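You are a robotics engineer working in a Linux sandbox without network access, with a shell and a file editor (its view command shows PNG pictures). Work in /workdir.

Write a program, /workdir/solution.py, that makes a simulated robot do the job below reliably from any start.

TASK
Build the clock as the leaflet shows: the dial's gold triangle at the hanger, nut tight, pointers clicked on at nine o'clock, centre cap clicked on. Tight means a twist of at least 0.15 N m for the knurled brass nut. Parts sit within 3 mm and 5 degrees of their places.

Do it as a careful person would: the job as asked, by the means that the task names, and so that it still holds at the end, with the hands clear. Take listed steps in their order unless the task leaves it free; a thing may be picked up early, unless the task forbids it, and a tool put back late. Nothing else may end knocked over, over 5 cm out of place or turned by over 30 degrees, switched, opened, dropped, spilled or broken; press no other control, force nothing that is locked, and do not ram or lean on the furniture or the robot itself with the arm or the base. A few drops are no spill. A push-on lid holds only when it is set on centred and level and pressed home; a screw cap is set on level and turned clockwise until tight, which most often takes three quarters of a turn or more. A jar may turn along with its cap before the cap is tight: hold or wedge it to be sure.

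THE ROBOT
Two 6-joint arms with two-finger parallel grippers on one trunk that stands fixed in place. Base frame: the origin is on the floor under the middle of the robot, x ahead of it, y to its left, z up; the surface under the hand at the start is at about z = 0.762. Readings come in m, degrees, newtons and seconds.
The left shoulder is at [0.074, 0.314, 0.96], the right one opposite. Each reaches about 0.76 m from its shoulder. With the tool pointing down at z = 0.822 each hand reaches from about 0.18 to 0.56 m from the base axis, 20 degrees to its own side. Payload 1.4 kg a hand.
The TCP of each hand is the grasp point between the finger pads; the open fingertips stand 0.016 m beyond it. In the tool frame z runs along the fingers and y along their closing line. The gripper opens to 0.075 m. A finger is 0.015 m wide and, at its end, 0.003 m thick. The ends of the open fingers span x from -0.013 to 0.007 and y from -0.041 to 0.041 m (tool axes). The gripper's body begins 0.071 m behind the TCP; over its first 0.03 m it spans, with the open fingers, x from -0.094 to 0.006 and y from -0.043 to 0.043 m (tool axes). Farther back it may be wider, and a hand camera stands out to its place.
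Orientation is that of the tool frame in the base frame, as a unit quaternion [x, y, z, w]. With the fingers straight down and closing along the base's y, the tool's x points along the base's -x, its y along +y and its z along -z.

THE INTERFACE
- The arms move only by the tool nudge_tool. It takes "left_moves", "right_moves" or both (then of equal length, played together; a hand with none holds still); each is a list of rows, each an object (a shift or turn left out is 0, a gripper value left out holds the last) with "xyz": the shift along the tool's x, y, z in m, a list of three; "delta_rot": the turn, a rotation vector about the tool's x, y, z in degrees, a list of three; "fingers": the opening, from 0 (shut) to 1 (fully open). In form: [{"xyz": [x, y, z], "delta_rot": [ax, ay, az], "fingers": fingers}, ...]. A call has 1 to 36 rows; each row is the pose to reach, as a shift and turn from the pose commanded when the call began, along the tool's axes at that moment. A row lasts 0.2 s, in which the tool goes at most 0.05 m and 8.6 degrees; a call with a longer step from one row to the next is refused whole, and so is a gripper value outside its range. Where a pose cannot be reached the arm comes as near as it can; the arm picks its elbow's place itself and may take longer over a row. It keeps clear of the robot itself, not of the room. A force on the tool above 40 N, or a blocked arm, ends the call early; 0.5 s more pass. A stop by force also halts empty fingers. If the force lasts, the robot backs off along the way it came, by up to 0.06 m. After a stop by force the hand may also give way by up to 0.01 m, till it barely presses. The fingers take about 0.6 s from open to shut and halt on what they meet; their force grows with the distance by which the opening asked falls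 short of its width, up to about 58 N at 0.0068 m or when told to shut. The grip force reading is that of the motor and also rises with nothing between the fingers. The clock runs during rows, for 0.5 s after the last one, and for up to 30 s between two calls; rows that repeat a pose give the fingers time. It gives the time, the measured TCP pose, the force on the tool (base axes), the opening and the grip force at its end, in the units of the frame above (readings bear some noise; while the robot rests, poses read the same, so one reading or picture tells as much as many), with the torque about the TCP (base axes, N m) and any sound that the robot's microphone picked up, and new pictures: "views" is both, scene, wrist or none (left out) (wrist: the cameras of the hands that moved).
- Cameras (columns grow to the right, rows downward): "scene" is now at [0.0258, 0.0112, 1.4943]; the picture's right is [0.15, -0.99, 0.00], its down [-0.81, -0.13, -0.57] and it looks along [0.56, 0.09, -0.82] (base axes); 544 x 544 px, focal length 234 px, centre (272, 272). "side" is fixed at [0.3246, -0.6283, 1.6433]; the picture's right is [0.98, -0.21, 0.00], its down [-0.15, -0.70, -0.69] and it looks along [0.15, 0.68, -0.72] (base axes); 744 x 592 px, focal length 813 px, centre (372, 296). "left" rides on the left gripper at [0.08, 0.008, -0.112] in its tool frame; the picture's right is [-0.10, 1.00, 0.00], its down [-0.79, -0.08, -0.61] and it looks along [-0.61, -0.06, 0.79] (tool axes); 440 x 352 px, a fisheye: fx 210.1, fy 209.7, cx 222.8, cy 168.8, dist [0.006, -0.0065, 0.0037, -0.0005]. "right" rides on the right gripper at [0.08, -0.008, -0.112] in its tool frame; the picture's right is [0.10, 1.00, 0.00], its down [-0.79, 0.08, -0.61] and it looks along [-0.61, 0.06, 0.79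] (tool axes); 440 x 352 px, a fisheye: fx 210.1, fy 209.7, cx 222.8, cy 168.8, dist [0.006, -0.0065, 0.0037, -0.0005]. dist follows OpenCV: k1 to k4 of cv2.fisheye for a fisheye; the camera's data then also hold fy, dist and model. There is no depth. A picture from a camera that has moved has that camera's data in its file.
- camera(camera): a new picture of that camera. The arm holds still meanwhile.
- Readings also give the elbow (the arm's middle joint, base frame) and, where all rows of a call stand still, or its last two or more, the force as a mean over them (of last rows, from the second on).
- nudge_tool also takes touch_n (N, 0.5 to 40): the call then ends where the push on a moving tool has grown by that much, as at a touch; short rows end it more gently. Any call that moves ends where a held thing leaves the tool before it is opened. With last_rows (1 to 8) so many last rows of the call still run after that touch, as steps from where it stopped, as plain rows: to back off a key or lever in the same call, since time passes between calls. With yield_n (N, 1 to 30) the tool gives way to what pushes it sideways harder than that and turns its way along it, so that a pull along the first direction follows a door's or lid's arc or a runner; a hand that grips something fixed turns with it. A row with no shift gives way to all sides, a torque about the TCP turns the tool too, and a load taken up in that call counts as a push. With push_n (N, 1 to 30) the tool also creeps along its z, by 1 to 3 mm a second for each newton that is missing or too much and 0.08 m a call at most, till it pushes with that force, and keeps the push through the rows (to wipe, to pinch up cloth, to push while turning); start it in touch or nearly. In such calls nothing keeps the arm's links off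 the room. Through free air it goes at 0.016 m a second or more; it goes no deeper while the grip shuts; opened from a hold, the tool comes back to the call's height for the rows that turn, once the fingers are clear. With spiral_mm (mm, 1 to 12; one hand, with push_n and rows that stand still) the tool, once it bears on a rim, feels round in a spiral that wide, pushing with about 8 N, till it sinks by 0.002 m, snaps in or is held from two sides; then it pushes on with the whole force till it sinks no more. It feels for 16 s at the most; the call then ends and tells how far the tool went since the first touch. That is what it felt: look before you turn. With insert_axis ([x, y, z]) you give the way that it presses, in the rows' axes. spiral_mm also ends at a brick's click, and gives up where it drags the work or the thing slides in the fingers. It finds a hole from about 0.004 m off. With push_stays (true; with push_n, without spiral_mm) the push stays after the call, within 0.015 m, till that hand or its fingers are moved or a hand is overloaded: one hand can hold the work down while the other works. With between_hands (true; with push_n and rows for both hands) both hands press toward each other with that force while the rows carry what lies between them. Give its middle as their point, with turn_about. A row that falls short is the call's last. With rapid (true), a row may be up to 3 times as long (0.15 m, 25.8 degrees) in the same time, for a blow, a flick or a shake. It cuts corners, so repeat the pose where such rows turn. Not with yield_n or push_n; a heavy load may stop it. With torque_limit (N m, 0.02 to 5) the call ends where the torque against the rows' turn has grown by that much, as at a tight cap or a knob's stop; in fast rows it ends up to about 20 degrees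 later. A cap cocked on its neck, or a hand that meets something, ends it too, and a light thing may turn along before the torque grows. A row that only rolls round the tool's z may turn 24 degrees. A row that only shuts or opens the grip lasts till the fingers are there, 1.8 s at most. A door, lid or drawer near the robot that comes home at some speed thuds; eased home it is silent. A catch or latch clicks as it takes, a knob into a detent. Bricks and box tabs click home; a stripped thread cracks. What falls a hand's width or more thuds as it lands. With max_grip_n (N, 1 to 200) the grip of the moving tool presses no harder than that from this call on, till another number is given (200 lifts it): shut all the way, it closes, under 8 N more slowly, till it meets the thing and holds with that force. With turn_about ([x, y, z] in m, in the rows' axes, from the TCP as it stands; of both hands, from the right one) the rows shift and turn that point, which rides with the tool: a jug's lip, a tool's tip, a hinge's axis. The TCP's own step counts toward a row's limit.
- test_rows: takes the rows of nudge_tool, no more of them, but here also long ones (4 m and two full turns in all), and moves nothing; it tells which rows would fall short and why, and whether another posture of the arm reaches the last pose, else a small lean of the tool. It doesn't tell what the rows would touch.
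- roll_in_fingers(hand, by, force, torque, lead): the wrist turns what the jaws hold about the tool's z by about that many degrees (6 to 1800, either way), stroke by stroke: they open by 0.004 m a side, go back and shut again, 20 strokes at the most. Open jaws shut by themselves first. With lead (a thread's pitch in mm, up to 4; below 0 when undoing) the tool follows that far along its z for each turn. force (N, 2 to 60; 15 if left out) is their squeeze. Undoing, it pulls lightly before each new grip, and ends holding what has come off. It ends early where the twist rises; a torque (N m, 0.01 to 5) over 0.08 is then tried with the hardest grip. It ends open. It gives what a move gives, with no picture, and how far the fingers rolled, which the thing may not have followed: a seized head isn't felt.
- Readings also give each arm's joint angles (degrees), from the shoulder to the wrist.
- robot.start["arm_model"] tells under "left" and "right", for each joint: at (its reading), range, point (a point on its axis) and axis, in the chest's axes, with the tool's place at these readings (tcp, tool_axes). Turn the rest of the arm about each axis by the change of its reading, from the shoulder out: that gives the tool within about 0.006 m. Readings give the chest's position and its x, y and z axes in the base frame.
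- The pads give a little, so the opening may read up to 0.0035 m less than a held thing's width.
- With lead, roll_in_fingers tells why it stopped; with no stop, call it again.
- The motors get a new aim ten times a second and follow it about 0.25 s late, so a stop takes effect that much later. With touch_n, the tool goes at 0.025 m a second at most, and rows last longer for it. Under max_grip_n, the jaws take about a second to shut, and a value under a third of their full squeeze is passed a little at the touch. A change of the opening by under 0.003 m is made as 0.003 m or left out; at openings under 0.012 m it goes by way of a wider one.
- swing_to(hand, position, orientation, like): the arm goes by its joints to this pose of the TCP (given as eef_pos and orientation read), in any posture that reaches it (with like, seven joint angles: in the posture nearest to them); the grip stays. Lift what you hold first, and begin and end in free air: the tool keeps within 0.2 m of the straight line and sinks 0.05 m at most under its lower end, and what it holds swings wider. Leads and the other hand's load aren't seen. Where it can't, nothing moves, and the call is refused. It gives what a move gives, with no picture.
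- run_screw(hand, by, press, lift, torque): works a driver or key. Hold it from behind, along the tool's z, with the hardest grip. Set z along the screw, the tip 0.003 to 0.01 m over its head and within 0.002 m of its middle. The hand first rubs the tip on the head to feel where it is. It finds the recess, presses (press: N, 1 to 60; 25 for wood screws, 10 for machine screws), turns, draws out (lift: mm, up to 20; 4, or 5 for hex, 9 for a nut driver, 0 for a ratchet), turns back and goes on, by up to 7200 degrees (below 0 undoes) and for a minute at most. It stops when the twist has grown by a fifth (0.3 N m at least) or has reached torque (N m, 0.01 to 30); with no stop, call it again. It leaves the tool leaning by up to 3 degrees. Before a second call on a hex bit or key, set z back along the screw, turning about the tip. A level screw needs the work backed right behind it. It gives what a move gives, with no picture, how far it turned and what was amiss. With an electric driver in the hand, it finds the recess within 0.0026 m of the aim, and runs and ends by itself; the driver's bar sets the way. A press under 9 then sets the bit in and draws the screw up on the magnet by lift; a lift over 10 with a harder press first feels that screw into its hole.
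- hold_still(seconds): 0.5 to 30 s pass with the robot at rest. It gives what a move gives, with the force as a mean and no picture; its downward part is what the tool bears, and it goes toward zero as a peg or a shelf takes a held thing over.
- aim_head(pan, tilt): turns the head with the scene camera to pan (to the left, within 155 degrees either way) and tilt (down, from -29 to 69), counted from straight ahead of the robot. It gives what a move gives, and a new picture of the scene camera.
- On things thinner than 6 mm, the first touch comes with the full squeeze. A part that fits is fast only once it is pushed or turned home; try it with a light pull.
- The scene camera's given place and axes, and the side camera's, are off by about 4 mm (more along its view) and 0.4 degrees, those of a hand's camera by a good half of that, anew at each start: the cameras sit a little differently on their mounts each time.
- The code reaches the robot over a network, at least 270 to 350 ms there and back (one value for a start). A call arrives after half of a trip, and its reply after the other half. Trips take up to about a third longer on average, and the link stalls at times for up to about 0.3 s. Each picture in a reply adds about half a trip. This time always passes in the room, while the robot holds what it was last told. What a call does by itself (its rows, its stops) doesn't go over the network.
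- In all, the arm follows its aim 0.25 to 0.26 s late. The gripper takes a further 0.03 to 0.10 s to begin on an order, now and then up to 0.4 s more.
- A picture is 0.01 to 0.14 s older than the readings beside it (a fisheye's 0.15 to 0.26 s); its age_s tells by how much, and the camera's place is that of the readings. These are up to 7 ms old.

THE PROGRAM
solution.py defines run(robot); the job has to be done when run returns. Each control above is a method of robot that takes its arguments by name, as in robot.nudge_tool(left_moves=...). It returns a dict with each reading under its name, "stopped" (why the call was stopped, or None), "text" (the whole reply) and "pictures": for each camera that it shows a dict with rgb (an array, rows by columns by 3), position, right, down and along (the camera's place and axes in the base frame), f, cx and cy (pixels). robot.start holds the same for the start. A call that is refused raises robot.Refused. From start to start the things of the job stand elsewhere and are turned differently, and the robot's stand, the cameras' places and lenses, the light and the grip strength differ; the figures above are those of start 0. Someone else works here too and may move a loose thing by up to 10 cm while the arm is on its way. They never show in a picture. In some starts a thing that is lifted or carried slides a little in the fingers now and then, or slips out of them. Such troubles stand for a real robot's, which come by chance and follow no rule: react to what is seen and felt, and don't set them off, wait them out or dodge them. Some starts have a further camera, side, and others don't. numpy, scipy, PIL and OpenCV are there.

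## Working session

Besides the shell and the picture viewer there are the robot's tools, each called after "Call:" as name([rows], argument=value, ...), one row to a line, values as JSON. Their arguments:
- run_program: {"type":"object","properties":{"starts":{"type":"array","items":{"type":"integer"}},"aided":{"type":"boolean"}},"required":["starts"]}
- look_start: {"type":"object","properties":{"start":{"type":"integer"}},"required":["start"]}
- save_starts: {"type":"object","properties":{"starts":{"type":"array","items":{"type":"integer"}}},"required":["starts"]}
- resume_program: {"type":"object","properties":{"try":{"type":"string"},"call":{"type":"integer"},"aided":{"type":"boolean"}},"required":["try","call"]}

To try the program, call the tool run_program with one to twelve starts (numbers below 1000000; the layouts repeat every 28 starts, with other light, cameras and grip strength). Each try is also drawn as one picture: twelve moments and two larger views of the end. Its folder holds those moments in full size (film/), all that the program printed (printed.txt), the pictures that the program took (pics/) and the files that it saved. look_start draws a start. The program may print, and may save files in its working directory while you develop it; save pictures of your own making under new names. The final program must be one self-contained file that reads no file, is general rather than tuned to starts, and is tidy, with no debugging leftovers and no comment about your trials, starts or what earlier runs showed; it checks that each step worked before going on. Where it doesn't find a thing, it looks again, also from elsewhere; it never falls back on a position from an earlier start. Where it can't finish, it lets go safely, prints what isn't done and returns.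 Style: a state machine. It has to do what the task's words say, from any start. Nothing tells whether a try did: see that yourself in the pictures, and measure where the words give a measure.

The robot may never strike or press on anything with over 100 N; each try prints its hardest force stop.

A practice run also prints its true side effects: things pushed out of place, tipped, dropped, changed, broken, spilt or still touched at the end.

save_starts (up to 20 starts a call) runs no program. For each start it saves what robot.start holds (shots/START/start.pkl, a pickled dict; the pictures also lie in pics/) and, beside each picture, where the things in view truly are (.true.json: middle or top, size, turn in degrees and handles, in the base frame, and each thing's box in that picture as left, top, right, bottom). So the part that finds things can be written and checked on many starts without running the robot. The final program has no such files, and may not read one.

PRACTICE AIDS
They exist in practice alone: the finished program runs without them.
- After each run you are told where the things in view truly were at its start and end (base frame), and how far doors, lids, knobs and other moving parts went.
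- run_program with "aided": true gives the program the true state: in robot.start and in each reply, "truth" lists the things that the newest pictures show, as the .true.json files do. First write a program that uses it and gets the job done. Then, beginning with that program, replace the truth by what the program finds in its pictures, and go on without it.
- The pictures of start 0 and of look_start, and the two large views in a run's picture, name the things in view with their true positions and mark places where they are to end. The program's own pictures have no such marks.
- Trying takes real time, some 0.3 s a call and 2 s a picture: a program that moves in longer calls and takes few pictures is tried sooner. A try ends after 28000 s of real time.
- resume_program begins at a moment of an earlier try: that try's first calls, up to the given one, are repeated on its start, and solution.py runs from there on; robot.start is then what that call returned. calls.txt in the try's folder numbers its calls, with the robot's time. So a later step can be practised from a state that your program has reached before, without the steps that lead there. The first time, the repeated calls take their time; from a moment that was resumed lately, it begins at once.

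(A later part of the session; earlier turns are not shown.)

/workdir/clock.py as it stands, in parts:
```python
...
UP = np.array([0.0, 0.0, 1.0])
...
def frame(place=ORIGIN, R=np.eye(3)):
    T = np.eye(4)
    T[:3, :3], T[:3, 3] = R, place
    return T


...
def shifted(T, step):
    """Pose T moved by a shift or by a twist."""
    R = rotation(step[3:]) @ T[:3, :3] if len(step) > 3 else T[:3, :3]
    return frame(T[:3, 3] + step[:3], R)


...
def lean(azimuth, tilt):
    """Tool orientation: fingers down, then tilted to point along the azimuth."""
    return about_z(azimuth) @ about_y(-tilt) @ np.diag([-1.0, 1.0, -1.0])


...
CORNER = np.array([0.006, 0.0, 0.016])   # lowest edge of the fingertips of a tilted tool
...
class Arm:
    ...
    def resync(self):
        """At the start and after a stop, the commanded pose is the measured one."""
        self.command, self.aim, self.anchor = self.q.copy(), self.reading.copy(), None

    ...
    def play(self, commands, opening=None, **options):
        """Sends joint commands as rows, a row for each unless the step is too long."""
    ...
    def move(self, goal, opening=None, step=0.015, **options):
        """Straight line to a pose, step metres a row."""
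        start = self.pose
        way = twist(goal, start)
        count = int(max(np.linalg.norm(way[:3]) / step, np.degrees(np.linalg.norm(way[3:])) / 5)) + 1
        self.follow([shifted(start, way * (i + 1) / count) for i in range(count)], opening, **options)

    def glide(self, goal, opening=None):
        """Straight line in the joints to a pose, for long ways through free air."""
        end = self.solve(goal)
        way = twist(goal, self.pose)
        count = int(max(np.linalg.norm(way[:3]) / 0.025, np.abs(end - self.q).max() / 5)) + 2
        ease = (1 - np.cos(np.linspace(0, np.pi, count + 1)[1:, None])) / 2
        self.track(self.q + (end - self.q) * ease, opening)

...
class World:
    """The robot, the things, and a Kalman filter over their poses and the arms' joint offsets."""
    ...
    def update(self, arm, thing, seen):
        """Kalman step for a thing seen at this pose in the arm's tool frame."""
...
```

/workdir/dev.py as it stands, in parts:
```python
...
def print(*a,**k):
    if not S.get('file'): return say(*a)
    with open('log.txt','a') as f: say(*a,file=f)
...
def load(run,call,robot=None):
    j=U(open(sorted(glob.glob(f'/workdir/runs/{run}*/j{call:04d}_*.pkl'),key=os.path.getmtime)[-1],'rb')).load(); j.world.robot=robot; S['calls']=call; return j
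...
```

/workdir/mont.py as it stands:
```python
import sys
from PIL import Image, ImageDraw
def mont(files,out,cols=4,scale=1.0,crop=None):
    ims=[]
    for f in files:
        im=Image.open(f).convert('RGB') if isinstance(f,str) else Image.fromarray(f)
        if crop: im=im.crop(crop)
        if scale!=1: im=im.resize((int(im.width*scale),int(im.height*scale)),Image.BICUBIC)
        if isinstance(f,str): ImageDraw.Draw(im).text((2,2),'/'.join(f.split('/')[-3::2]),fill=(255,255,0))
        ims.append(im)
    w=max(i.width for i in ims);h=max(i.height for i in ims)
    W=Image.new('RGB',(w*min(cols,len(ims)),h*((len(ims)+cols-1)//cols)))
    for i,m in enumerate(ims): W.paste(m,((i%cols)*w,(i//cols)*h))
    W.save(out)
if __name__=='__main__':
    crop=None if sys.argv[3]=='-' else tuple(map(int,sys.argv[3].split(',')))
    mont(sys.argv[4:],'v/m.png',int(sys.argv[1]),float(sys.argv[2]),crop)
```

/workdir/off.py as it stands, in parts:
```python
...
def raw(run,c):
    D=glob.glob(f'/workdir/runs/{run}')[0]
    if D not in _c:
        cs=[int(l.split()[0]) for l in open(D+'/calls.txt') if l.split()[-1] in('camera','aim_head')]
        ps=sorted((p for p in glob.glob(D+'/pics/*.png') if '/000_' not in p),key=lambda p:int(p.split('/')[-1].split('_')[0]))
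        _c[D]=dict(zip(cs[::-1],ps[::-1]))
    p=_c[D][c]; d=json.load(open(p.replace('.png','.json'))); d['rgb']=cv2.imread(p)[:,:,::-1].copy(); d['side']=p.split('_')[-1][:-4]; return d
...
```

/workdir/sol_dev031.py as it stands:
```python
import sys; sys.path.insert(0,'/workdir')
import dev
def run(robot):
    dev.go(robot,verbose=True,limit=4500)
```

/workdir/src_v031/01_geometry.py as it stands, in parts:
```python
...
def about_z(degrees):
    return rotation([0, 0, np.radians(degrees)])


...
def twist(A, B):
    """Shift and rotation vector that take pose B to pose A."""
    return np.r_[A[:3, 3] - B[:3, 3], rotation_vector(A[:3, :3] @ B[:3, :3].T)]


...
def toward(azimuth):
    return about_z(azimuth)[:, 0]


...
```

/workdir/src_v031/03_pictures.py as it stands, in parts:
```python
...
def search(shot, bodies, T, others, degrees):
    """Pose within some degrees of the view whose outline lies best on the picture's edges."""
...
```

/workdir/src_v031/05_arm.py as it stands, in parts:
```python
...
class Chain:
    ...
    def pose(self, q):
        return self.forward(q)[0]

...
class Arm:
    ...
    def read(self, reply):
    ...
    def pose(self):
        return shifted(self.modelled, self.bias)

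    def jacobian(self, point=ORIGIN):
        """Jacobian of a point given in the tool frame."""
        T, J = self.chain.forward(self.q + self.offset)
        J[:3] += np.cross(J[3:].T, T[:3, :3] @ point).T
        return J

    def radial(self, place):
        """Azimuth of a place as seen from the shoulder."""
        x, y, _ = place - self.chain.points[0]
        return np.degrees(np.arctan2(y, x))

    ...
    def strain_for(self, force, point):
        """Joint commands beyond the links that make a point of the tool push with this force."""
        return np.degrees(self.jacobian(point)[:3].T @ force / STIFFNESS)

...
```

```bash
cd /workdir && cat > t30.py <<'E'
import dev,glob,re
from dev import *
for s in (4,5,6,7,10,16,19):
    run=f'031_start{s}'; log=open(f'runs/{run}/log.txt').read()
    for m in re.finditer(r'== press_(\w+) call (\d+)',log):
        call=int(m[2]); j=dev.load(run,call); arm=j.arm; out=toward(arm.radial(j.shaft)); at=arm.link
        rows=[]
        for i,force in enumerate((6, 11, 15, 18, 21, 24, 27, 30)):
            for spread in np.linspace(0, 0.4, 9):
                strain = arm.strain_for(force * (spread * out - UP), arm.load[:3, 3])
                if np.linalg.norm(arm.jacobian()[3:] @ strain) < 19: break
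            c=call+1+i
            if not re.search(rf'press {c} F',log): break
            tw=twist(arm.chain.pose(at+strain),arm.chain.pose(at))
            blk=re.search(rf'STOP {c} ',log)
            rows.append((force,strain[1:4],np.linalg.norm(tw[:3])*1e3,(tw[:3]@about_z(arm.radial(j.shaft))*1e3)[[0,2]],np.degrees(np.linalg.norm(tw[3:])),'BLK' if blk else ''))
            if re.search(rf'HEARD {c} ',log): break
        if any(r[-1] for r in rows) or s==19:
            print(s,m[1],call,arm.side,at)
            for r in rows[1:]: print('   ',r[0],r[1],'%.0f'%r[2],r[3],'%.1f'%r[4],r[5])
E
python3 t30.py | head -70
```

```text
4 cap 1075 right [36.9 54.7 52.7 38.3 89.7  3.6]
    11 [4.6 2.8 6.9] 84 [-50.8 -67.4] 14.3 
    15 [6.2 3.7 8.4] 109 [-66.2 -86.8] 18.2 
    18 [7.2 4.2 7.6] 120 [-68.5 -98. ] 19.0 
    21 [8.3 4.5 5.9] 127 [ -66.9 -108.1] 18.7 
    24 [9.3 4.7 3.5] 132 [ -61.2 -116.8] 17.5 
    27 [10.4  5.   2.1] 141 [ -61.  -127.1] 17.5 
    30 [11.5  5.6  2.3] 156 [ -69.6 -139.9] 19.5 BLK
4 cap 1097 right [36.8 54.9 53.4 37.3 89.9  3.7]
    11 [4.6 2.8 6.9] 85 [-51.4 -67.6] 14.3 
    15 [6.2 3.7 8.4] 110 [-67.2 -87.1] 18.3 
    18 [7.2 4.  6.5] 116 [-63.6 -96.5] 17.7 
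    21 [8.3 4.5 6.1] 128 [ -68.5 -108.4] 18.9 
    24 [9.3 4.7 3.8] 133 [ -63.3 -117.2] 17.8 
    27 [10.4  5.   2.4] 142 [ -63.5 -127.5] 17.8 BLK
    30 [11.5  5.6  2.7] 158 [ -72.4 -140.2] 19.8 BLK
4 cap 1136 right [36.9 55.  52.9 37.9 90.   3.4]
    11 [4.6 2.8 6.8] 84 [-51.1 -67.2] 14.2 
    15 [6.2 3.7 8.3] 109 [-66.6 -86.6] 18.2 
    18 [7.2 4.2 7.5] 120 [-69.2 -97.9] 19.0 
    21 [8.3 4.5 6. ] 127 [ -67.7 -107.9] 18.7 
    24 [9.3 4.7 3.6] 132 [ -62.4 -116.7] 17.6 
    27 [10.4  5.   2.2] 142 [ -62.4 -127. ] 17.6 BLK
    30 [11.5  5.6  2.5] 157 [ -71.2 -139.7] 19.6 BLK
4 cap 1165 right [37.1 54.7 53.7 37.1 90.   3.4]
    11 [4.6 2.8 6.9] 85 [-51.5 -67.6] 14.3 
    15 [6.2 3.7 8.4] 110 [-67.2 -87. ] 18.3 
    18 [7.2 4.  6.5] 116 [-63.7 -96.4] 17.7 
    21 [8.3 4.5 6.1] 128 [ -68.6 -108.2] 18.9 
    24 [9.3 4.7 3.8] 133 [ -63.4 -117. ] 17.8 
    27 [10.4  5.   2.4] 142 [ -63.6 -127.3] 17.8 BLK
    30 [11.5  5.6  2.7] 158 [ -72.5 -140. ] 19.8 BLK
4 cap 1252 right [36.7 54.6 53.9 37.  89.5  3.7]
    11 [4.5 2.8 6.9] 85 [-51.4 -67.5] 14.3 
    15 [6.1 3.7 8.4] 110 [-67.2 -87. ] 18.3 
    18 [7.2 4.  6.5] 115 [-63.6 -96.3] 17.6 
    21 [8.3 4.5 6.1] 128 [ -68.6 -108.2] 18.9 
    24 [9.3 4.7 3.8] 133 [ -63.4 -117. ] 17.8 
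    27 [10.4  5.   2.4] 142 [ -63.6 -127.3] 17.8 BLK
    30 [11.5  5.6  2.7] 158 [ -72.5 -139.9] 19.8 BLK
4 cap 1293 right [36.6 54.9 53.4 37.3 89.5  3.4]
    11 [4.5 2.8 6.9] 85 [-51.2 -67.4] 14.2 
    15 [6.1 3.7 8.3] 110 [-66.8 -86.8] 18.2 BLK
    18 [7.2 4.2 7.6] 120 [-69.4 -98. ] 19.0 
    21 [8.3 4.5 6. ] 128 [ -68.1 -108. ] 18.8 
    24 [9.3 4.7 3.7] 133 [ -62.7 -116.8] 17.6 
    27 [10.4  5.   2.3] 142 [ -62.9 -127.1] 17.7 
    30 [11.5  5.6  2.5] 157 [ -71.7 -139.8] 19.6 BLK
16 hour 805 right [40.8 58.1 52.6 27.6 88.9 -4.3]
    11 [4.8 3.1 8.7] 101 [-60.6 -81.2] 16.6 
    15 [6.4 3.6 8. ] 118 [-65.8 -97.7] 18.0 BLK
    18 [7.5 4.  7.3] 129 [ -69.  -109.5] 18.8 BLK
    21 [8.6 4.3 5.8] 138 [ -68.5 -119.6] 18.7 
    24 [9.8 5.  6.6] 157 [ -80.4 -134.6] 21.4 
    27 [11.   5.6  7.5] 175 [ -92.7 -149. ] 24.0 BLK
19 hour 742 right [40.3 58.4 50.1 31.1 86.3 -2.3]
    11 [4.7 3.  7.8] 95 [-55.3 -77.5] 15.5 
    15 [6.3 3.8 8.7] 119 [-68.  -97.4] 18.7 
    18 [7.4 4.  6.8] 125 [ -65.1 -106.8] 18.2 
    21 [8.4 4.3 5.1] 133 [ -63.5 -116.6] 17.8 
    24 [9.5 4.7 4.2] 144 [ -66.2 -128.2] 18.5 
    27 [10.7  5.3  4.8] 162 [ -76.5 -142.4] 20.8 
19 minute 804 right [41.  55.2 55.5 26.3 89.9  2. ]
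    11 [4.7 3.  8.4] 99 [-57.1 -80.5] 16.1 
    15 [6.3 3.7 8.5] 119 [-65.8 -98.7] 18.5 BLK
    18 [7.3 3.9 6.6] 125 [ -63.  -107.8] 17.9 BLK
    21 [8.4 4.2 5. ] 132 [ -61.4 -117.3] 17.6 
19 cap 1277 left [21.7 36.2 83.4 29.3 90.7  1.6]
    11 [3.8 2.6 5.6] 68 [-45.1 -50.8] 12.1 
    15 [5.2 3.6 7.7] 92 [-63.  -66.6] 16.5 
```

```bash
cd /workdir && cat > solution.py <<'E'
import sys
sys.path.insert(0,'/workdir')
from clock import *
np.set_printoptions(precision=1,suppress=True,linewidth=190)
def run(robot):
    w=World(robot); L,R=w.arms
    last={}
    old=w.call
    def call(c,**k):
        r=old(c,**k); last.update(r); return r
    w.call=call
    def show(t): print(t,'LF',last['left_force'],'RF',last['right_force'],'Rstrain',R.command-R.q,last['stopped'])
    for a in (L,R):
        a.glide(frame([0.30,0.15*a.sign,0.83],lean(-15*a.sign,20)),0)
        try: a.move(frame([0.30,0.15*a.sign,0.755],lean(-15*a.sign,20)),step=0.004,touch_n=6)
        except Stopped as e: pass
        show('low')
    def wind():
        L.play([L.link+L.strain_for(-12*UP,CORNER)]*3); show('wound')
    wind()
    at=R.link
    for f in (20,30,36,42):
        try: R.play([at+R.strain_for(-f*UP,CORNER)]*3)
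        except Stopped as e: show('STOP %d'%f); break
        show('f %d'%f)
    w.call('hold_still',seconds=1); show('after')
    R.move(frame([0.30,-0.15,0.85],lean(15,20)),step=0.01); show('up')
    if last['left_force'][2]<5: L.resync(); wind()
    w.call('swing_to',hand='right',position=last['right_eef_pos'],orientation=last['right_orientation'],like=last['right_joint angles']); show('swing')
    w.call('hold_still',seconds=1); show('after')
E
```

```text
(no output)
```

Call:
run_program(starts=[0], aided=true)

```text
start 0: the program crashed; ended at 11 s after 3 calls; force stops 0; side effects: none; picture: runs/033_start0/film.png
truly, at the start (base frame, m): black rubber spacer middle [0.555, 0.325, 0.759], turned -104.0 degrees; poured clock dial middle [0.547, 0.461, 0.797], turned -34.0 degrees; brass washer middle [0.463, 0.348, 0.758], turned -104.0 degrees; knurled brass nut middle [0.583, -0.049, 0.761], turned -92.0 degrees; short hour pointer middle [0.579, -0.172, 0.76], turned -92.0 degrees; long minute pointer middle [0.491, -0.152, 0.76], turned -92.0 degrees; brass centre cap middle [0.488, -0.046, 0.762], turned -92.0 degrees; gold bottle lid middle [0.293, -0.501, 0.778], turned to 0.0 degrees (shut 0.0, open 150.0); gold bottle cap middle [0.293, -0.511, 0.778], turned 2.0 degrees; berry bottle lid middle [0.193, -0.505, 0.778], turned to 0.0 degrees (shut 0.0, open 150.0); berry bottle cap middle [0.194, -0.515, 0.778], turned 6.0 degrees; gold paint bottle middle [0.295, -0.555, 0.778], turned 2.0 degrees; copper jar cap middle [0.14, -0.514, 0.787], turned 2.0 degrees; berry paint bottle middle [0.199, -0.558, 0.778], turned 6.0 degrees; copper paint jar middle [0.142, -0.558, 0.787], turned 2.0 degrees; gold stir stick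 middle [0.261, -0.669, 0.831], turned -83.0 degrees
truly, at the end (base frame, m): black rubber spacer middle [0.555, 0.325, 0.759], turned -104.0 degrees; poured clock dial middle [0.547, 0.461, 0.797], turned -34.0 degrees; brass washer middle [0.463, 0.348, 0.758], turned -104.0 degrees; knurled brass nut middle [0.583, -0.049, 0.761], turned -92.0 degrees; short hour pointer middle [0.579, -0.172, 0.76], turned -92.0 degrees; long minute pointer middle [0.491, -0.152, 0.76], turned -92.0 degrees; brass centre cap middle [0.488, -0.046, 0.762], turned -92.0 degrees; movement holder middle [0.53, 0.16, 0.775], turned -90.0 degrees; clock movement middle [0.565, 0.16, 0.831], turned -90.0 degrees; gold bottle lid middle [0.293, -0.501, 0.778], turned to 0.0 degrees (shut 0.0, open 150.0); gold bottle cap middle [0.293, -0.511, 0.778], turned 2.0 degrees; berry bottle lid middle [0.193, -0.505, 0.778], turned to 0.0 degrees (shut 0.0, open 150.0); berry bottle cap middle [0.194, -0.515, 0.778], turned 6.0 degrees; gold paint bottle middle [0.295, -0.555, 0.778], turned 2.0 degrees; copper jar cap middle [0.14, -0.514, 0.787], turned 2.0 degrees; berry paint bottle middle [0.199, -0.558, 0.778], turned 6.0 degrees
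truly, parts that move: gold bottle lid turns from 0 (shut) to 150 (open) degrees: 0 at the start, 0 to 0 on the way, 0 at the end; berry bottle lid turns from 0 (shut) to 150 (open) degrees: 0 at the start, 0 to 0 on the way, 0 at the end
Traceback (most recent call last):
  File "solution.py", line 15, in run
    try: a.move(frame([0.30,0.15*a.sign,0.755],lean(-15*a.sign,20)),step=0.004,touch_n=6)
         ~~~~~~^^^^^^^^^^^^^^^^^^^^^^^^^^^^^^^^^^^^^^^^^^^^^^^^^^^^^^^^^^^^^^^^^^^^^^^^^^
  File "/workdir/clock.py", line 758, in move
    self.follow([shifted(start, way * (i + 1) / count) for i in range(count)], opening, **options)
    ~~~~~~~~~~~^^^^^^^^^^^^^^^^^^^^^^^^^^^^^^^^^^^^^^^^^^^^^^^^^^^^^^^^^^^^^^^^^^^^^^^^^^^^^^^^^^^
  File "/workdir/clock.py", line 751, in follow
    self.track(path[1:], opening, **options)
    ~~~~~~~~~~^^^^^^^^^^^^^^^^^^^^^^^^^^^^^^
  File "/workdir/clock.py", line 740, in track
    self.play(commands + commands[-1:], opening, **options)
    ~~~~~~~~~^^^^^^^^^^^^^^^^^^^^^^^^^^^^^^^^^^^^^^^^^^^^^^
  File "/workdir/clock.py", line 723, in play
    raise OutOfReach(f'the {self.side} arm fell short of its way')
clock.OutOfReach: the left arm fell short of its way
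```

```bash
cd /workdir && sed -i 's/\[0.30,0.15\*a.sign,0.83\],lean(-15\*a.sign,20)/[0.38,0.33*a.sign,0.83],lean(0,25)/; s/\[0.30,0.15\*a.sign,0.755\],lean(-15\*a.sign,20)/[0.38,0.33*a.sign,0.755],lean(0,25)/; s/\[0.30,-0.15,0.85\],lean(15,20)/[0.38,-0.33,0.85],lean(0,25)/' solution.py && grep -n "0.38" solution.py; tail -3 runs/033_start0/calls.txt; ls runs/033_start0
```

```text
14:        a.glide(frame([0.38,0.33*a.sign,0.83],lean(0,25)),0)
15:        try: a.move(frame([0.38,0.33*a.sign,0.755],lean(0,25)),step=0.004,touch_n=6)
27:    R.move(frame([0.38,-0.33,0.85],lean(0,25)),step=0.01); show('up')
1 4.7 s nudge_tool
2 9.4 s nudge_tool
3 10.5 s swing_to
calls.txt
film
film.png
pics
printed.txt
solution.py
```

Call:
run_program(starts=[0], aided=true)

```text
start 0: the program crashed; ended at 26 s after 9 calls; force stops 0; side effects: none; picture: runs/034_start0/film.png
truly, at the start (base frame, m): black rubber spacer middle [0.555, 0.325, 0.759], turned -104.0 degrees; poured clock dial middle [0.547, 0.461, 0.797], turned -34.0 degrees; brass washer middle [0.463, 0.348, 0.758], turned -104.0 degrees; knurled brass nut middle [0.583, -0.049, 0.761], turned -92.0 degrees; short hour pointer middle [0.579, -0.172, 0.76], turned -92.0 degrees; long minute pointer middle [0.491, -0.152, 0.76], turned -92.0 degrees; brass centre cap middle [0.488, -0.046, 0.762], turned -92.0 degrees; gold bottle lid middle [0.293, -0.501, 0.778], turned to 0.0 degrees (shut 0.0, open 150.0); gold bottle cap middle [0.293, -0.511, 0.778], turned 2.0 degrees; berry bottle lid middle [0.193, -0.505, 0.778], turned to 0.0 degrees (shut 0.0, open 150.0); berry bottle cap middle [0.194, -0.515, 0.778], turned 6.0 degrees; gold paint bottle middle [0.295, -0.555, 0.778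], turned 2.0 degrees; copper jar cap middle [0.14, -0.514, 0.787], turned 2.0 degrees; berry paint bottle middle [0.199, -0.558, 0.778], turned 6.0 degrees; copper paint jar middle [0.142, -0.558, 0.787], turned 2.0 degrees; gold stir stick middle [0.261, -0.669, 0.831], turned -83.0 degrees
truly, at the end (base frame, m): black rubber spacer middle [0.555, 0.325, 0.759], turned -104.0 degrees; poured clock dial middle [0.547, 0.461, 0.797], turned -34.0 degrees; brass washer middle [0.463, 0.348, 0.758], turned -104.0 degrees; knurled brass nut middle [0.583, -0.049, 0.761], turned -92.0 degrees; short hour pointer middle [0.579, -0.172, 0.76], turned -92.0 degrees; long minute pointer middle [0.491, -0.152, 0.76], turned -92.0 degrees; brass centre cap middle [0.488, -0.046, 0.762], turned -92.0 degrees; dial board middle [0.528, 0.424, 0.771], turned -104.0 degrees; gold bottle lid middle [0.293, -0.501, 0.778], turned to 0.0 degrees (shut 0.0, open 150.0); gold bottle cap middle [0.293, -0.511, 0.778], turned 2.0 degrees; clean stir stick middle [0.577, -0.393, 0.839], turned -69.0 degrees; movement holder middle [0.53, 0.16, 0.775], turned -90.0 degrees; stick pot middle [0.6, -0.385, 0.804], turned 0.0 degrees; clock movement middle [0.565, 0.16, 0.831], turned -90.0 degrees; clean stir stick middle [0.604, -0.361, 0.839], turned 171.0 degrees; gold paint bottle middle [0.295, -0.555, 0.778], turned 2.0 degrees
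truly, parts that move: gold bottle lid turns from 0 (shut) to 150 (open) degrees: 0 at the start, 0 to 0 on the way, 0 at the end; berry bottle lid turns from 0 (shut) to 150 (open) degrees: 0 at the start, 0 to 0 on the way, 0 at the end
low LF [0.3, 0.8, 1.6] RF [0.0, -0.8, -0.6] Rstrain [-0.  -0.   0.  -0.1  0.   0. ] None
low LF [-1.1, 1.3, 1.7] RF [-1.4, 0.3, 4.7] Rstrain [0. 0. 0. 0. 0. 0.] stopped in row 16 (right hand): the force on the tool changed by as much as was asked; the commanded pose now lies on the row's line, as far along as the tool got
wound LF [1.7, -0.7, 3.6] RF [-0.7, 1.0, 3.4] Rstrain [-0.  -0.   0.  -0.1 -0.   0. ] None
f 20 LF [2.6, -1.3, 3.3] RF [1.2, -0.3, 16.0] Rstrain [-0.2  3.9  3.   6.7  0.1 -0.1] None
f 30 LF [2.3, -0.2, 2.5] RF [2.7, -0.7, 23.0] Rstrain [-0.1  5.5  4.1  9.6  0.2  0. ] None
Traceback (most recent call last):
  File "solution.py", line 23, in run
    try: R.play([at+R.strain_for(-f*UP,CORNER)]*3)
         ~~~~~~^^^^^^^^^^^^^^^^^^^^^^^^^^^^^^^^^^^
  File "/workdir/clock.py", line 723, in play
    raise OutOfReach(f'the {self.side} arm fell short of its way')
clock.OutOfReach: the right arm fell short of its way
```

```bash
cd /workdir && cat > solution.py <<'E'
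import sys
sys.path.insert(0,'/workdir')
from clock import *
np.set_printoptions(precision=1,suppress=True,linewidth=190)
def run(robot):
    w=World(robot); L,R=w.arms
    last={}
    old=w.call
    def call(c,**k):
        r=old(c,**k); last.update(r); return r
    w.call=call
    def show(t): print(t,'LF',last['left_force'],'RF',last['right_force'],'Rstrain',R.command-R.q,str(last['stopped'])[:90])
    def down(a,x,y,az):
        a.glide(frame([x,y,0.83],lean(az,28)),0)
        try: a.move(frame([x,y,0.715],lean(az,28)),step=0.004,touch_n=6)
        except Stopped as e: pass
        show('low')
    def wind():
        if last['left_force'][2]<7:
            L.resync(); L.play([L.link+L.strain_for(-15*UP,CORNER)]*3); show('wound')
    down(L,.38,.33,0); wind()
    down(R,.40,-.05,38); wind()
    at=R.link
    for f in (15,20,25,30,34,38):
        try: R.play([at+R.strain_for(-f*UP,CORNER)]*3)
        except Trouble as e: show('STOP %d'%f); break
        show('f %d'%f)
    w.call('hold_still',seconds=1); show('after')
    R.move(shifted(R.pose,.08*UP),step=0.01); show('up')
    wind()
    w.call('swing_to',hand='right',position=last['right_eef_pos'],orientation=last['right_orientation'],like=last['right_joint angles']); show('swing')
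    w.call('hold_still',seconds=1); show('after')
E
```

```text
(no output)
```

Call:
run_program(starts=[0], aided=true)

```text
start 0: the program ran to its end; ended at 41 s after 16 calls; force stops 0; side effects: none; picture: runs/035_start0/film.png
truly, at the start (base frame, m): black rubber spacer middle [0.555, 0.325, 0.759], turned -104.0 degrees; poured clock dial middle [0.547, 0.461, 0.797], turned -34.0 degrees; brass washer middle [0.463, 0.348, 0.758], turned -104.0 degrees; knurled brass nut middle [0.583, -0.049, 0.761], turned -92.0 degrees; short hour pointer middle [0.579, -0.172, 0.76], turned -92.0 degrees; long minute pointer middle [0.491, -0.152, 0.76], turned -92.0 degrees; brass centre cap middle [0.488, -0.046, 0.762], turned -92.0 degrees; gold bottle lid middle [0.293, -0.501, 0.778], turned to 0.0 degrees (shut 0.0, open 150.0); gold bottle cap middle [0.293, -0.511, 0.778], turned 2.0 degrees; berry bottle lid middle [0.193, -0.505, 0.778], turned to 0.0 degrees (shut 0.0, open 150.0); berry bottle cap middle [0.194, -0.515, 0.778], turned 6.0 degrees; gold paint bottle middle [0.295, -0.555, 0.778], turned 2.0 degrees; copper jar cap middle [0.14, -0.514, 0.787], turned 2.0 degrees; berry paint bottle middle [0.199, -0.558, 0.778], turned 6.0 degrees; copper paint jar middle [0.142, -0.558, 0.787], turned 2.0 degrees; gold stir stick middle [0.261, -0.669, 0.831], turned -83.0 degrees
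truly, at the end (base frame, m): black rubber spacer middle [0.555, 0.325, 0.759], turned -104.0 degrees; poured clock dial middle [0.547, 0.461, 0.797], turned -34.0 degrees; brass washer middle [0.463, 0.348, 0.758], turned -104.0 degrees; knurled brass nut middle [0.583, -0.049, 0.761], turned -92.0 degrees; short hour pointer middle [0.579, -0.172, 0.76], turned -92.0 degrees; long minute pointer middle [0.491, -0.152, 0.76], turned -92.0 degrees; brass centre cap middle [0.488, -0.046, 0.762], turned -92.0 degrees; hands board middle [0.53, -0.123, 0.751], turned -92.0 degrees; dial board middle [0.528, 0.424, 0.771], turned -104.0 degrees; movement holder middle [0.53, 0.16, 0.775], turned -90.0 degrees; clock movement middle [0.565, 0.16, 0.831], turned -90.0 degrees; clean stir stick middle [0.604, -0.361, 0.839], turned 171.0 degrees; clean stir stick middle [0.577, -0.393, 0.839], turned -69.0 degrees; stick pot middle [0.6, -0.385, 0.804], turned 0.0 degrees; clean stir stick middle [0.619, -0.401, 0.839], turned 48.0 degrees; clock leaflet middle [0.795, 0.076, 0.873], turned -84.0 degrees
truly, parts that move: gold bottle lid turns from 0 (shut) to 150 (open) degrees: 0 at the start, 0 to 0 on the way, 0 at the end; berry bottle lid turns from 0 (shut) to 150 (open) degrees: 0 at the start, 0 to 0 on the way, 0 at the end
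low LF [-2.6, 0.1, 6.9] RF [0.0, -0.8, -0.6] Rstrain [-0.  -0.   0.  -0.1  0.   0. ] stopped in row 22 (left hand): the force on the tool changed by as much as was asked; the 
wound LF [0.6, -0.1, 12.1] RF [-0.5, 0.2, -0.1] Rstrain [-0.  -0.   0.  -0.1  0.   0. ] None
low LF [-2.8, 0.4, 6.8] RF [-1.1, 0.0, 1.9] Rstrain [0. 0. 0. 0. 0. 0.] stopped in row 20 (right hand): the force on the tool changed by as much as was asked; the
wound LF [0.9, 0.1, 12.0] RF [0.3, -0.3, 1.1] Rstrain [ 0.  0. -0. -0.  0. -0.] None
f 15 LF [1.6, -0.9, 10.9] RF [1.5, 0.6, 12.6] Rstrain [-0.2  4.   2.6  6.3  0.2 -0.1] None
f 20 LF [1.6, -0.6, 10.1] RF [2.4, 1.6, 16.5] Rstrain [ 0.   5.3  3.3  8.1  0.4 -0.1] None
f 25 LF [1.4, -0.7, 10.4] RF [0.8, 0.5, 21.7] Rstrain [-0.1  6.5  3.8  9.9  0.6 -0.1] None
f 30 LF [1.8, -1.2, 10.2] RF [2.6, 1.7, 25.3] Rstrain [-0.2  7.4  4.6 11.7  0.7 -0.2] None
f 34 LF [1.7, -1.0, 10.9] RF [1.9, 2.2, 26.1] Rstrain [-0.2  8.2  5.2 12.8  0.8 -0.1] None
f 38 LF [1.4, -1.0, 12.1] RF [1.7, 2.2, 30.8] Rstrain [-0.2  9.2  5.8 14.1  1.  -0.2] None
after LF [1.0, -0.8, 11.8] RF [1.4, 0.6, 30.7] Rstrain [-0.2  9.2  5.8 14.1  1.  -0.2] None
up LF [-0.7, -0.2, 16.5] RF [1.1, -0.6, -1.9] Rstrain [ 0.4 -1.6 -1.6  1.4 -1.   0.7] None
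swing LF [-0.1, -0.9, 14.6] RF [-1.3, -0.1, 0.3] Rstrain [ 0.5 -1.7 -1.7  1.3 -1.1  0.7] None
after LF [0.1, -0.8, 14.5] RF [-0.4, -0.2, 0.1] Rstrain [ 0.5 -1.8 -1.7  1.3 -1.2  0.7] None
```

```bash
cd /workdir && cp sol_dev031.py solution.py
awk '/== fetch_hour/{p=1} p' runs/031_start20/log.txt | grep -v "pulse" | cut -c1-150 | head -40; ls runs/031_start20 | grep "^d0[789]" | tail -22 | paste - - - - - -; grep -o '"name": "[^"]*"' shots/20/pics/*scene*.true.json | sort | uniq | paste - - - -
```

```text
== fetch_hour call 965 pics 385 t 1362.4 real 2796
   plan left [-inf   0.   0.   0.]
   plan right [35.6 26.  42.8 44.1]
   plan right [35.6 26.  42.8 44.1]
   sight 969 r point 0.97 n236 jump [-0.5  1.4  2.2  0.5 -1.1 -0.4]
   plan right [34.6 28.  43.  44.1]
   sight 971 r point 0.93 n356 jump [-0.1  0.5 -0.  -0.1 -0.1 -0. ]
      shown 0.98
   sight 973 r point 0.95 n384 jump [-0.2  0.2 -0.   0.1  0.1  0. ]
      shown 1.00
   sight 975 r point 0.95 n391 jump [-0.5  1.1 -0.7 -0.1  0.2  0.1]
      shown 1.00
   servo 6 err [-0.3 -0.5 -2.7] -> [-0.1  0.3  0.2] J3 79
   measure 991 hour pointer 1.00 n39 d [ 0.2 -0.2  0.1 -0.5 -0.3  0.6] at [  54.6 -322.7  -33. ] hd 90.5 sl 0.6
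      T hour pointer [ 573. -297.  790.] yaw -91.0 tilt 0 [0.786, 0.793]
== thread_hour call 991 pics 397 t 1400.3 real 2836
   STOP 992 stopped in row 10 (right hand): the held thing left the tool; the commanded pose is now the measured one
   HEARD 992 thud
   + 992 stopped in row 10 (right hand) the held thing left the tool; the commanded pose is now the measured one
hour pointer: stopped in row 10 (right hand): the held thing left the tool; the commanded pose is now the measured one
== recover_hour call 992 pics 397 t 1403.5 real 2841
   found pointer board [ 517.  -248.   748.5] -2
== fetch_hour call 997 pics 398 t 1413.2 real 2849
   plan left [-inf   0.   0.   0.]
   plan right [40.5 30.  43.2 44.1]
   plan right [40.5 30.  43.2 44.1]
   sight 999 r point 0.81 n231 jump [-0.3 -7.1  1.8  0.1 -0.2 -0.3]
   plan right [40.5 30.  43.3 44.1]
   sight 1001 r point 0.82 n356 jump [-0.  -0.1 -0.2 -0.1  0.1 -0.1]
      shown 0.14
   sight 1003 r point 0.82 n385 jump [ 0.  -0.3 -0.1  0.   0.   0. ]
      shown 0.10
   sight 1005 r point 0.85 n386 jump [-0.   0.9  0.3  0.  -0.   0.2]
      shown 0.15
hour pointer: it does not show on the pointer board
== recover_hour call 1005 pics 402 t 1426.1 real 2862
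   found pointer board [ 517.  -248.   748.5] -2
== fetch_hour call 1012 pics 403 t 1441.6 real 2874
   plan left [-inf   0.   0.   0.]
   plan right [28.5 26.  43.3 44.1]
d0878_clock.jpg	d0878_m_SHAFT.jpg	d0893_clock.jpg	d0893_m_SHAFT.jpg	d0912_clock.jpg	d0912_m_SHAFT.jpg
d0937_clock.jpg	d0937_m_SHAFT.jpg	d0946_clock.jpg	d0946_m_SHAFT.jpg	d0957_clock.jpg	d0957_m_SHAFT.jpg
d0961_clock.jpg	d0961_m_SHAFT.jpg	d0965_clock.jpg	d0965_m_nut.jpg	d0969_pointer.jpg	d0971_pointer.jpg
d0973_pointer.jpg	d0975_pointer.jpg	d0991_m_hour.jpg	d0999_pointer.jpg		
"name": "berry bottle cap"	"name": "berry bottle lid"	"name": "berry paint bottle"	"name": "black rubber spacer"
"name": "brass centre cap"	"name": "brass washer"	"name": "copper jar cap"	"name": "gold bottle cap"
"name": "gold bottle lid"	"name": "gold paint bottle"	"name": "knurled brass nut"	"name": "long minute pointer"
"name": "poured clock dial"	"name": "short hour pointer"	"name": "violet bottle cap"	"name": "violet bottle lid"
```

```bash
cd /workdir && python3 - <<'E'
from off import *
from mont import mont
ims=[]
for c in (991,999,1001):
    ims.append(cv2.resize(raw('031_start20',c)['rgb'],None,fx=1.25,fy=1.25))
for c in range(993,998):
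    try: d=raw('031_start20',c); ims.append(cv2.resize(d['rgb'][130:310,250:470],None,fx=2.5,fy=2.44)); print(c,d['side'])
    except KeyError: pass
mont(ims,'v/m.png',2)
E
sed -n 988,997p runs/031_start20/calls.txt
```

```text
997 scene
988 1397.0 s nudge_tool
989 1397.3 s camera
990 1400.3 s nudge_tool
991 1400.5 s camera
992 1403.5 s nudge_tool
993 1404.8 s nudge_tool
994 1406.1 s nudge_tool
995 1407.5 s nudge_tool
996 1411.9 s nudge_tool
997 1413.2 s aim_head
```

View /workdir/v/m.png

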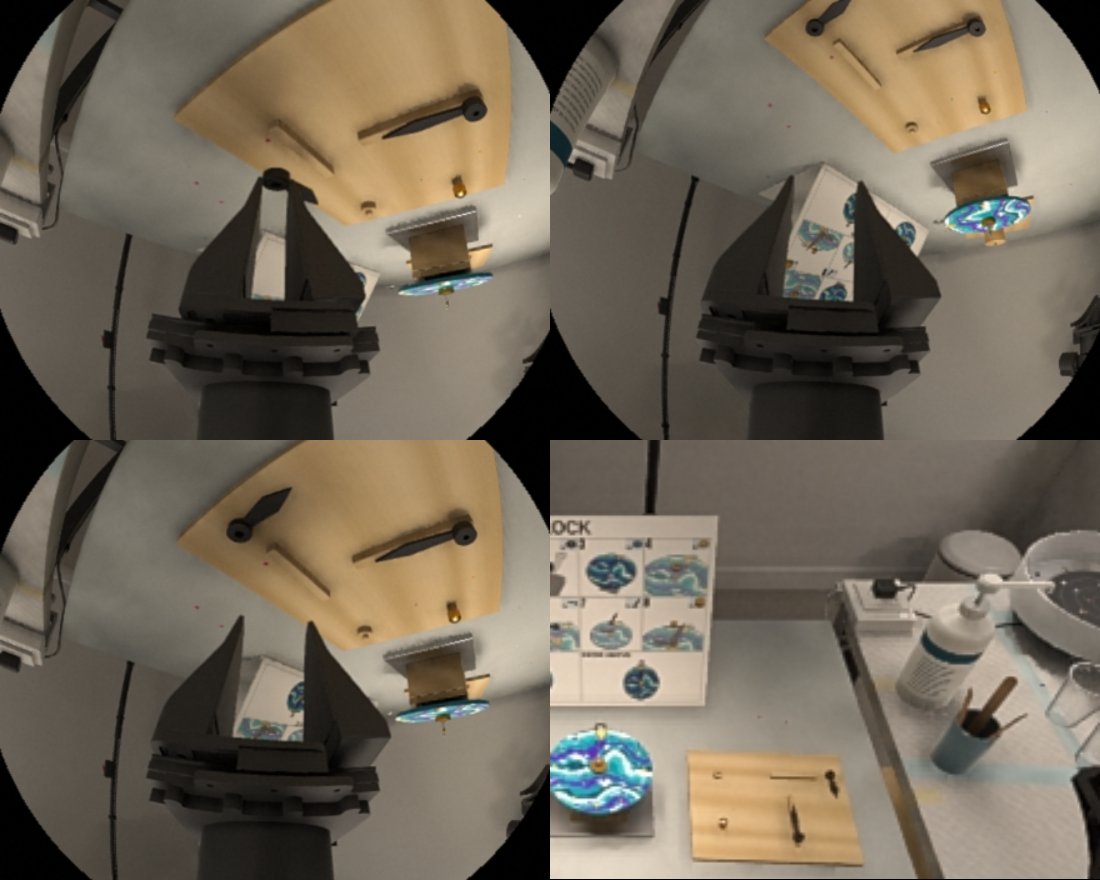

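```bash
cd /workdir && python3 - <<'E'
import glob,re,numpy as np
for f in sorted(glob.glob('runs/03[01]_start*/log.txt')):
    st='';out=[]
    for l in open(f):
        if l.startswith('=='): st=l.split()[1]
        m=re.match(r'\s+measure (\d+) (.+?) ([01]\.\d\d) n(\d+) d \[(.*?)\]',l)
        if m and st.split('_')[0] in('fetch','thread','align') and m[2]!='SHAFT':
            d=np.array(m[5].split(),float)
            if (np.abs(d[:3]).max()>1.3 or abs(d[5])>3 or np.abs(d[3:5]).max()>4.5) and not(m[2]=='dial'): out.append(f'{st}:{m[1]} {m[3]} {d}')
        if 'HEARD' in l and 'snap' not in l: out.append(st+l.strip())
    print(f[5:-8],*out[:6],sep='\n    ')
E
```

```text
030_start0
    fetch_washer:190 0.94 [-0.   0.3  0.6 -2.6  4.6 -0.1]
    thread_hour:598 0.85 [ 0.3 -0.2  0.5 -0.1 -5.1  0.7]
030_start1
030_start11
030_start14
030_start2
030_start22
030_start3
030_start8
    fetch_washer:184 1.00 [ 0.2  1.5 -1.9 -2.1  0.5  0.8]
031_start10
031_start12
031_start13
031_start16
031_start19
    thread_cap:1129 1.00 [-0.3 -0.5 -0.2 -0.9 -5.2 -0. ]
031_start20
    thread_nut:508 1.00 [-0.1  0.1 -1.9  1.8 -1.2  1.1]
    thread_hourHEARD 992 thud
031_start28
031_start4
    thread_cap:1093 0.93 [-0.1  0.1  3.4  0.8  0.6  0.1]
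031_start5
031_start6
031_start7
031_start9
```

```bash
cd /workdir && python3 - <<'E'
import glob,re,numpy as np
from collections import defaultdict
S=defaultdict(list)
for f in sorted(glob.glob('runs/031_start*/log.txt')):
    st=''
    for l in open(f):
        if l.startswith('=='): st=l.split()[1]
        m=re.match(r'\s+sight (\d+) (\w) (\w+) +([01]\.\d\d) n(\d+) jump \[(.*?)\]',l)
        if m:
            d=np.array(m[6].split(),float); sh=float(m[4]); a,b=np.linalg.norm(d[:3]),np.linalg.norm(d[3:])
            S[st.split('_')[0]+('_dial' if st.endswith('dial') else ''),m[3]].append((sh,int(m[5]),a,b))
            if sh<.72 and (a>7 or b>3): print(f[14:-8],st,m[1],m[2],m[3],sh,'n',m[5],'%.0f mm %.1f deg'%(a,b))
for k,v in S.items():
    v=np.array(v); print(k,len(v),'share',np.percentile(v[:,0],[0,5,50]).round(2),'n',np.percentile(v[:,1],[0,50]),'mm',np.percentile(v[:,2],[50,95,100]).round(0),'deg',np.percentile(v[:,3],[50,95,100]).round(1))
E
```

```text
13 turn_dial_dial 191 l clock 0.52 n 62 49 mm 22.9 deg
16 fetch_dial_dial 106 l dial 0.66 n 264 2 mm 3.7 deg
28 turn_dial_dial 202 l clock 0.58 n 66 9 mm 5.5 deg
28 turn_dial_dial 224 l clock 0.7 n 187 9 mm 2.7 deg
4 turn_dial_dial 191 l clock 0.55 n 49 29 mm 7.5 deg
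5 fetch_dial_dial 147 l dial 0.67 n 264 4 mm 4.4 deg
7 turn_dial_dial 214 l clock 0.71 n 201 14 mm 1.6 deg
7 turn_dial_nut 590 l clock 0.6 n 52 9 mm 1.9 deg
9 turn_dial_dial 189 l clock 0.67 n 187 12 mm 3.6 deg
('fetch', 'dial') 88 share [0.76 0.81 0.92] n [128. 273.] mm [ 1.  9. 14.] deg [0.3 3.1 5.7]
('thread', 'clock') 168 share [0.65 0.69 0.8 ] n [169. 242.] mm [ 1.  7. 18.] deg [0.2 0.8 1.5]
('inspect', 'clock') 40 share [0.66 0.67 0.86] n [206. 233.] mm [2. 4. 5.] deg [0.3 0.7 0.8]
('fetch_dial', 'dial') 48 share [0.59 0.61 0.72] n [198. 262.] mm [2. 6. 7.] deg [1.1 2.1 4.4]
('watch_dial', 'clock') 28 share [0.75 0.78 0.88] n [130. 183.] mm [ 1. 17. 19.] deg [0.2 4.1 4.4]
('turn_dial', 'clock') 86 share [0.52 0.68 0.77] n [ 49. 177.] mm [ 2. 12. 49.] deg [ 0.7  4.3 22.9]
('fetch', 'point') 176 share [0.59 0.8  0.96] n [ 97. 298.] mm [ 1.  9. 17.] deg [0.2 1.5 3. ]
('run', 'clock') 224 share [0.68 0.71 0.8 ] n [184. 258.] mm [1. 3. 4.] deg [ 0.4  0.8 11.1]
('tighten', 'clock') 110 share [0.77 0.78 0.83] n [250. 259.] mm [2. 3. 4.] deg [0.5 1.  1.8]
('check', 'clock') 27 share [0.69 0.71 0.77] n [204. 224.] mm [2. 4. 5.] deg [0.4 0.8 1.2]
('undo', 'clock') 6 share [0.77 0.77 0.79] n [210.  255.5] mm [2. 2. 2.] deg [0.3 0.8 0.9]
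('turn', 'clock') 34 share [0.59 0.65 0.8 ] n [ 51. 200.] mm [ 3. 10. 12.] deg [0.5 2.8 3. ]
('give', 'point') 1 share [1. 1. 1.] n [97. 97.] mm [1. 1. 1.] deg [0.4 0.4 0.4]
```

```bash
cd /workdir && grep -A12 "rub " runs/031_start13/log.txt | head -16 | cut -c1-140; python3 mont.py 2 0.62 - runs/031_start13/d0189_clock.jpg runs/031_start13/d0191_clock.jpg runs/031_start4/d0191_clock.jpg runs/031_start28/d0202_clock.jpg
```

```text
   rub -9.8 from 11.5
   sight 189 l clock 0.74 n130 jump [ 0.6  1.6 -0.3 -0.1 -0.4  0.2]
      dial 11.5 tri -0.5 0.45 dots 5 5 | T d -79.0 0 [530.  61. 825.] n -95.0 0 [ 604. -154.  761.] w -96.0 0 [467. 227. 758.] m -90.0 0 [56
   sight 191 l clock 0.52 n62 jump [ 17.4  44.9   5.9   0.7  -7.1 -21.8]
   measure 199 dial 0.30 n138 d [ 0.6  0.5 -0.3 -0.7  0.1  0.3] at [-1.7 23.5 -3.3] hd 136.8 sl 5.9
      T d clock dial [531.  60. 825.] yaw -79.0 tilt 0 [0.822, 0.828]
   measure 200 dial 0.79 n149 d [-3.9  3.5  5.5  2.2 -1.   1.2] at [30.8 23.6 17.6] hd -22.3 sl 7.3
      T d clock dial [531.  60. 825.] yaw -79.0 tilt 0 [0.822, 0.828]
dial: the dial does not lie flat on the spacer
== recover_dial call 200 pics 86 t 288.7 real 448
== turn_dial_dial call 203 pics 86 t 294.3 real 452
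   measure 206 dial 0.37 n123 d [ 2.3 -0.1 -4.1  5.2 -1.9  4.3] at [ 18.5  24.  -21.8] hd -170.9 sl 10.7
      T d clock dial [531.  60. 825.] yaw -79.0 tilt 0 [0.822, 0.828]
```

View /workdir/v/m.png

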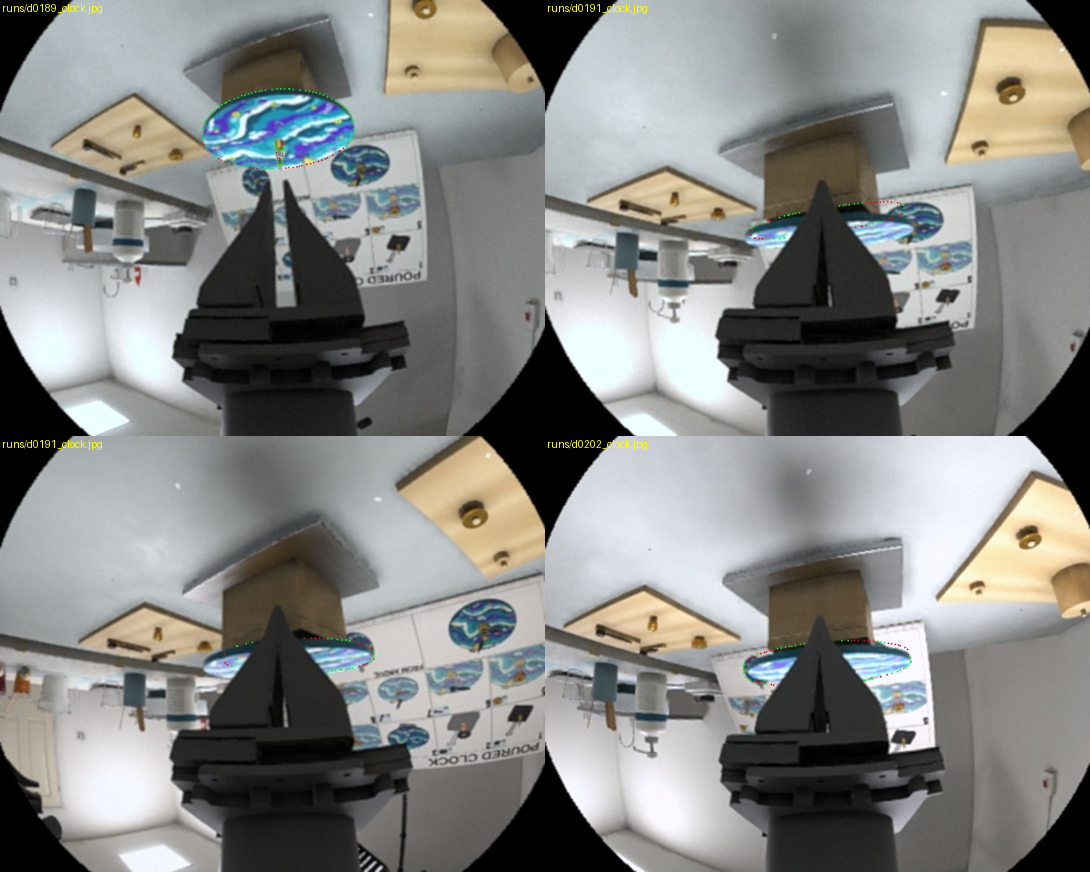

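```bash
cd /workdir && for s in 4 5 6 7 9 10 12 16 19 20 28; do echo -n "$s: "; awk '/^==/{st=$2} /^   rub/{printf "[%s %s→", $2,$4; w=1} /^      dial /{if(w&&$2!=last){printf "%s] ",$2; w=0}; last=$2} /^== (fetch_washer|fetch_hour)/{printf "| "}' runs/031_start$s/log.txt; echo; done; grep -n "^==\|rub\|  dial \|measure .* dial" runs/031_start9/log.txt | sed -n '/turn_dial_nut/,$p' | cut -c1-150 | head -40
```

```text
4: [-36.9 38.6→38.7] [6.5 -4.8→0.3] | [5.0 -3.3→-3.2] [7.6 -3.3→-3.2] [7.2 -1.5→-1.7] [7.4 -1.7→-1.6] | 
5: [-5.2 6.9→7.0] | | 
6: [-3.7 5.4→5.2] | | 
7: [-26.9 28.6→28.7] [4.5 -2.8→[6.8 -2.8→-2.0] [7.7 -2.0→-1.9] [-5.3 4.3→1.0] | [3.2 -1.5→[4.8 -1.5→-1.6] [6.5 -1.6→-1.5] | 
9: [-50.0 110.4→110.3] [49.8 -48.1→-48.3] [-14.1 15.8→-2.2] [3.9 -2.2→1.0] | 
10: [-11.0 12.7→12.6] [2.1 -0.4→1.7] | | 
12: [-11.2 12.9→-0.9] [2.6 -0.9→-0.8] | [-17.3 19.0→18.9] 
16: [-10.6 12.3→12.2] [2.7 -1.0→2.3] | | 
19: [-14.9 16.6→16.5] [2.9 -1.2→-1.1] | | 
20: [-10.4 12.1→0.6] | [3.0 -1.3→-0.8] [3.7 -0.8→-0.9] | | | | | | 
28: [-3.5 5.2→5.1] [-5.3 5.2→5.1] [6.6 -4.9→-4.8] 
```

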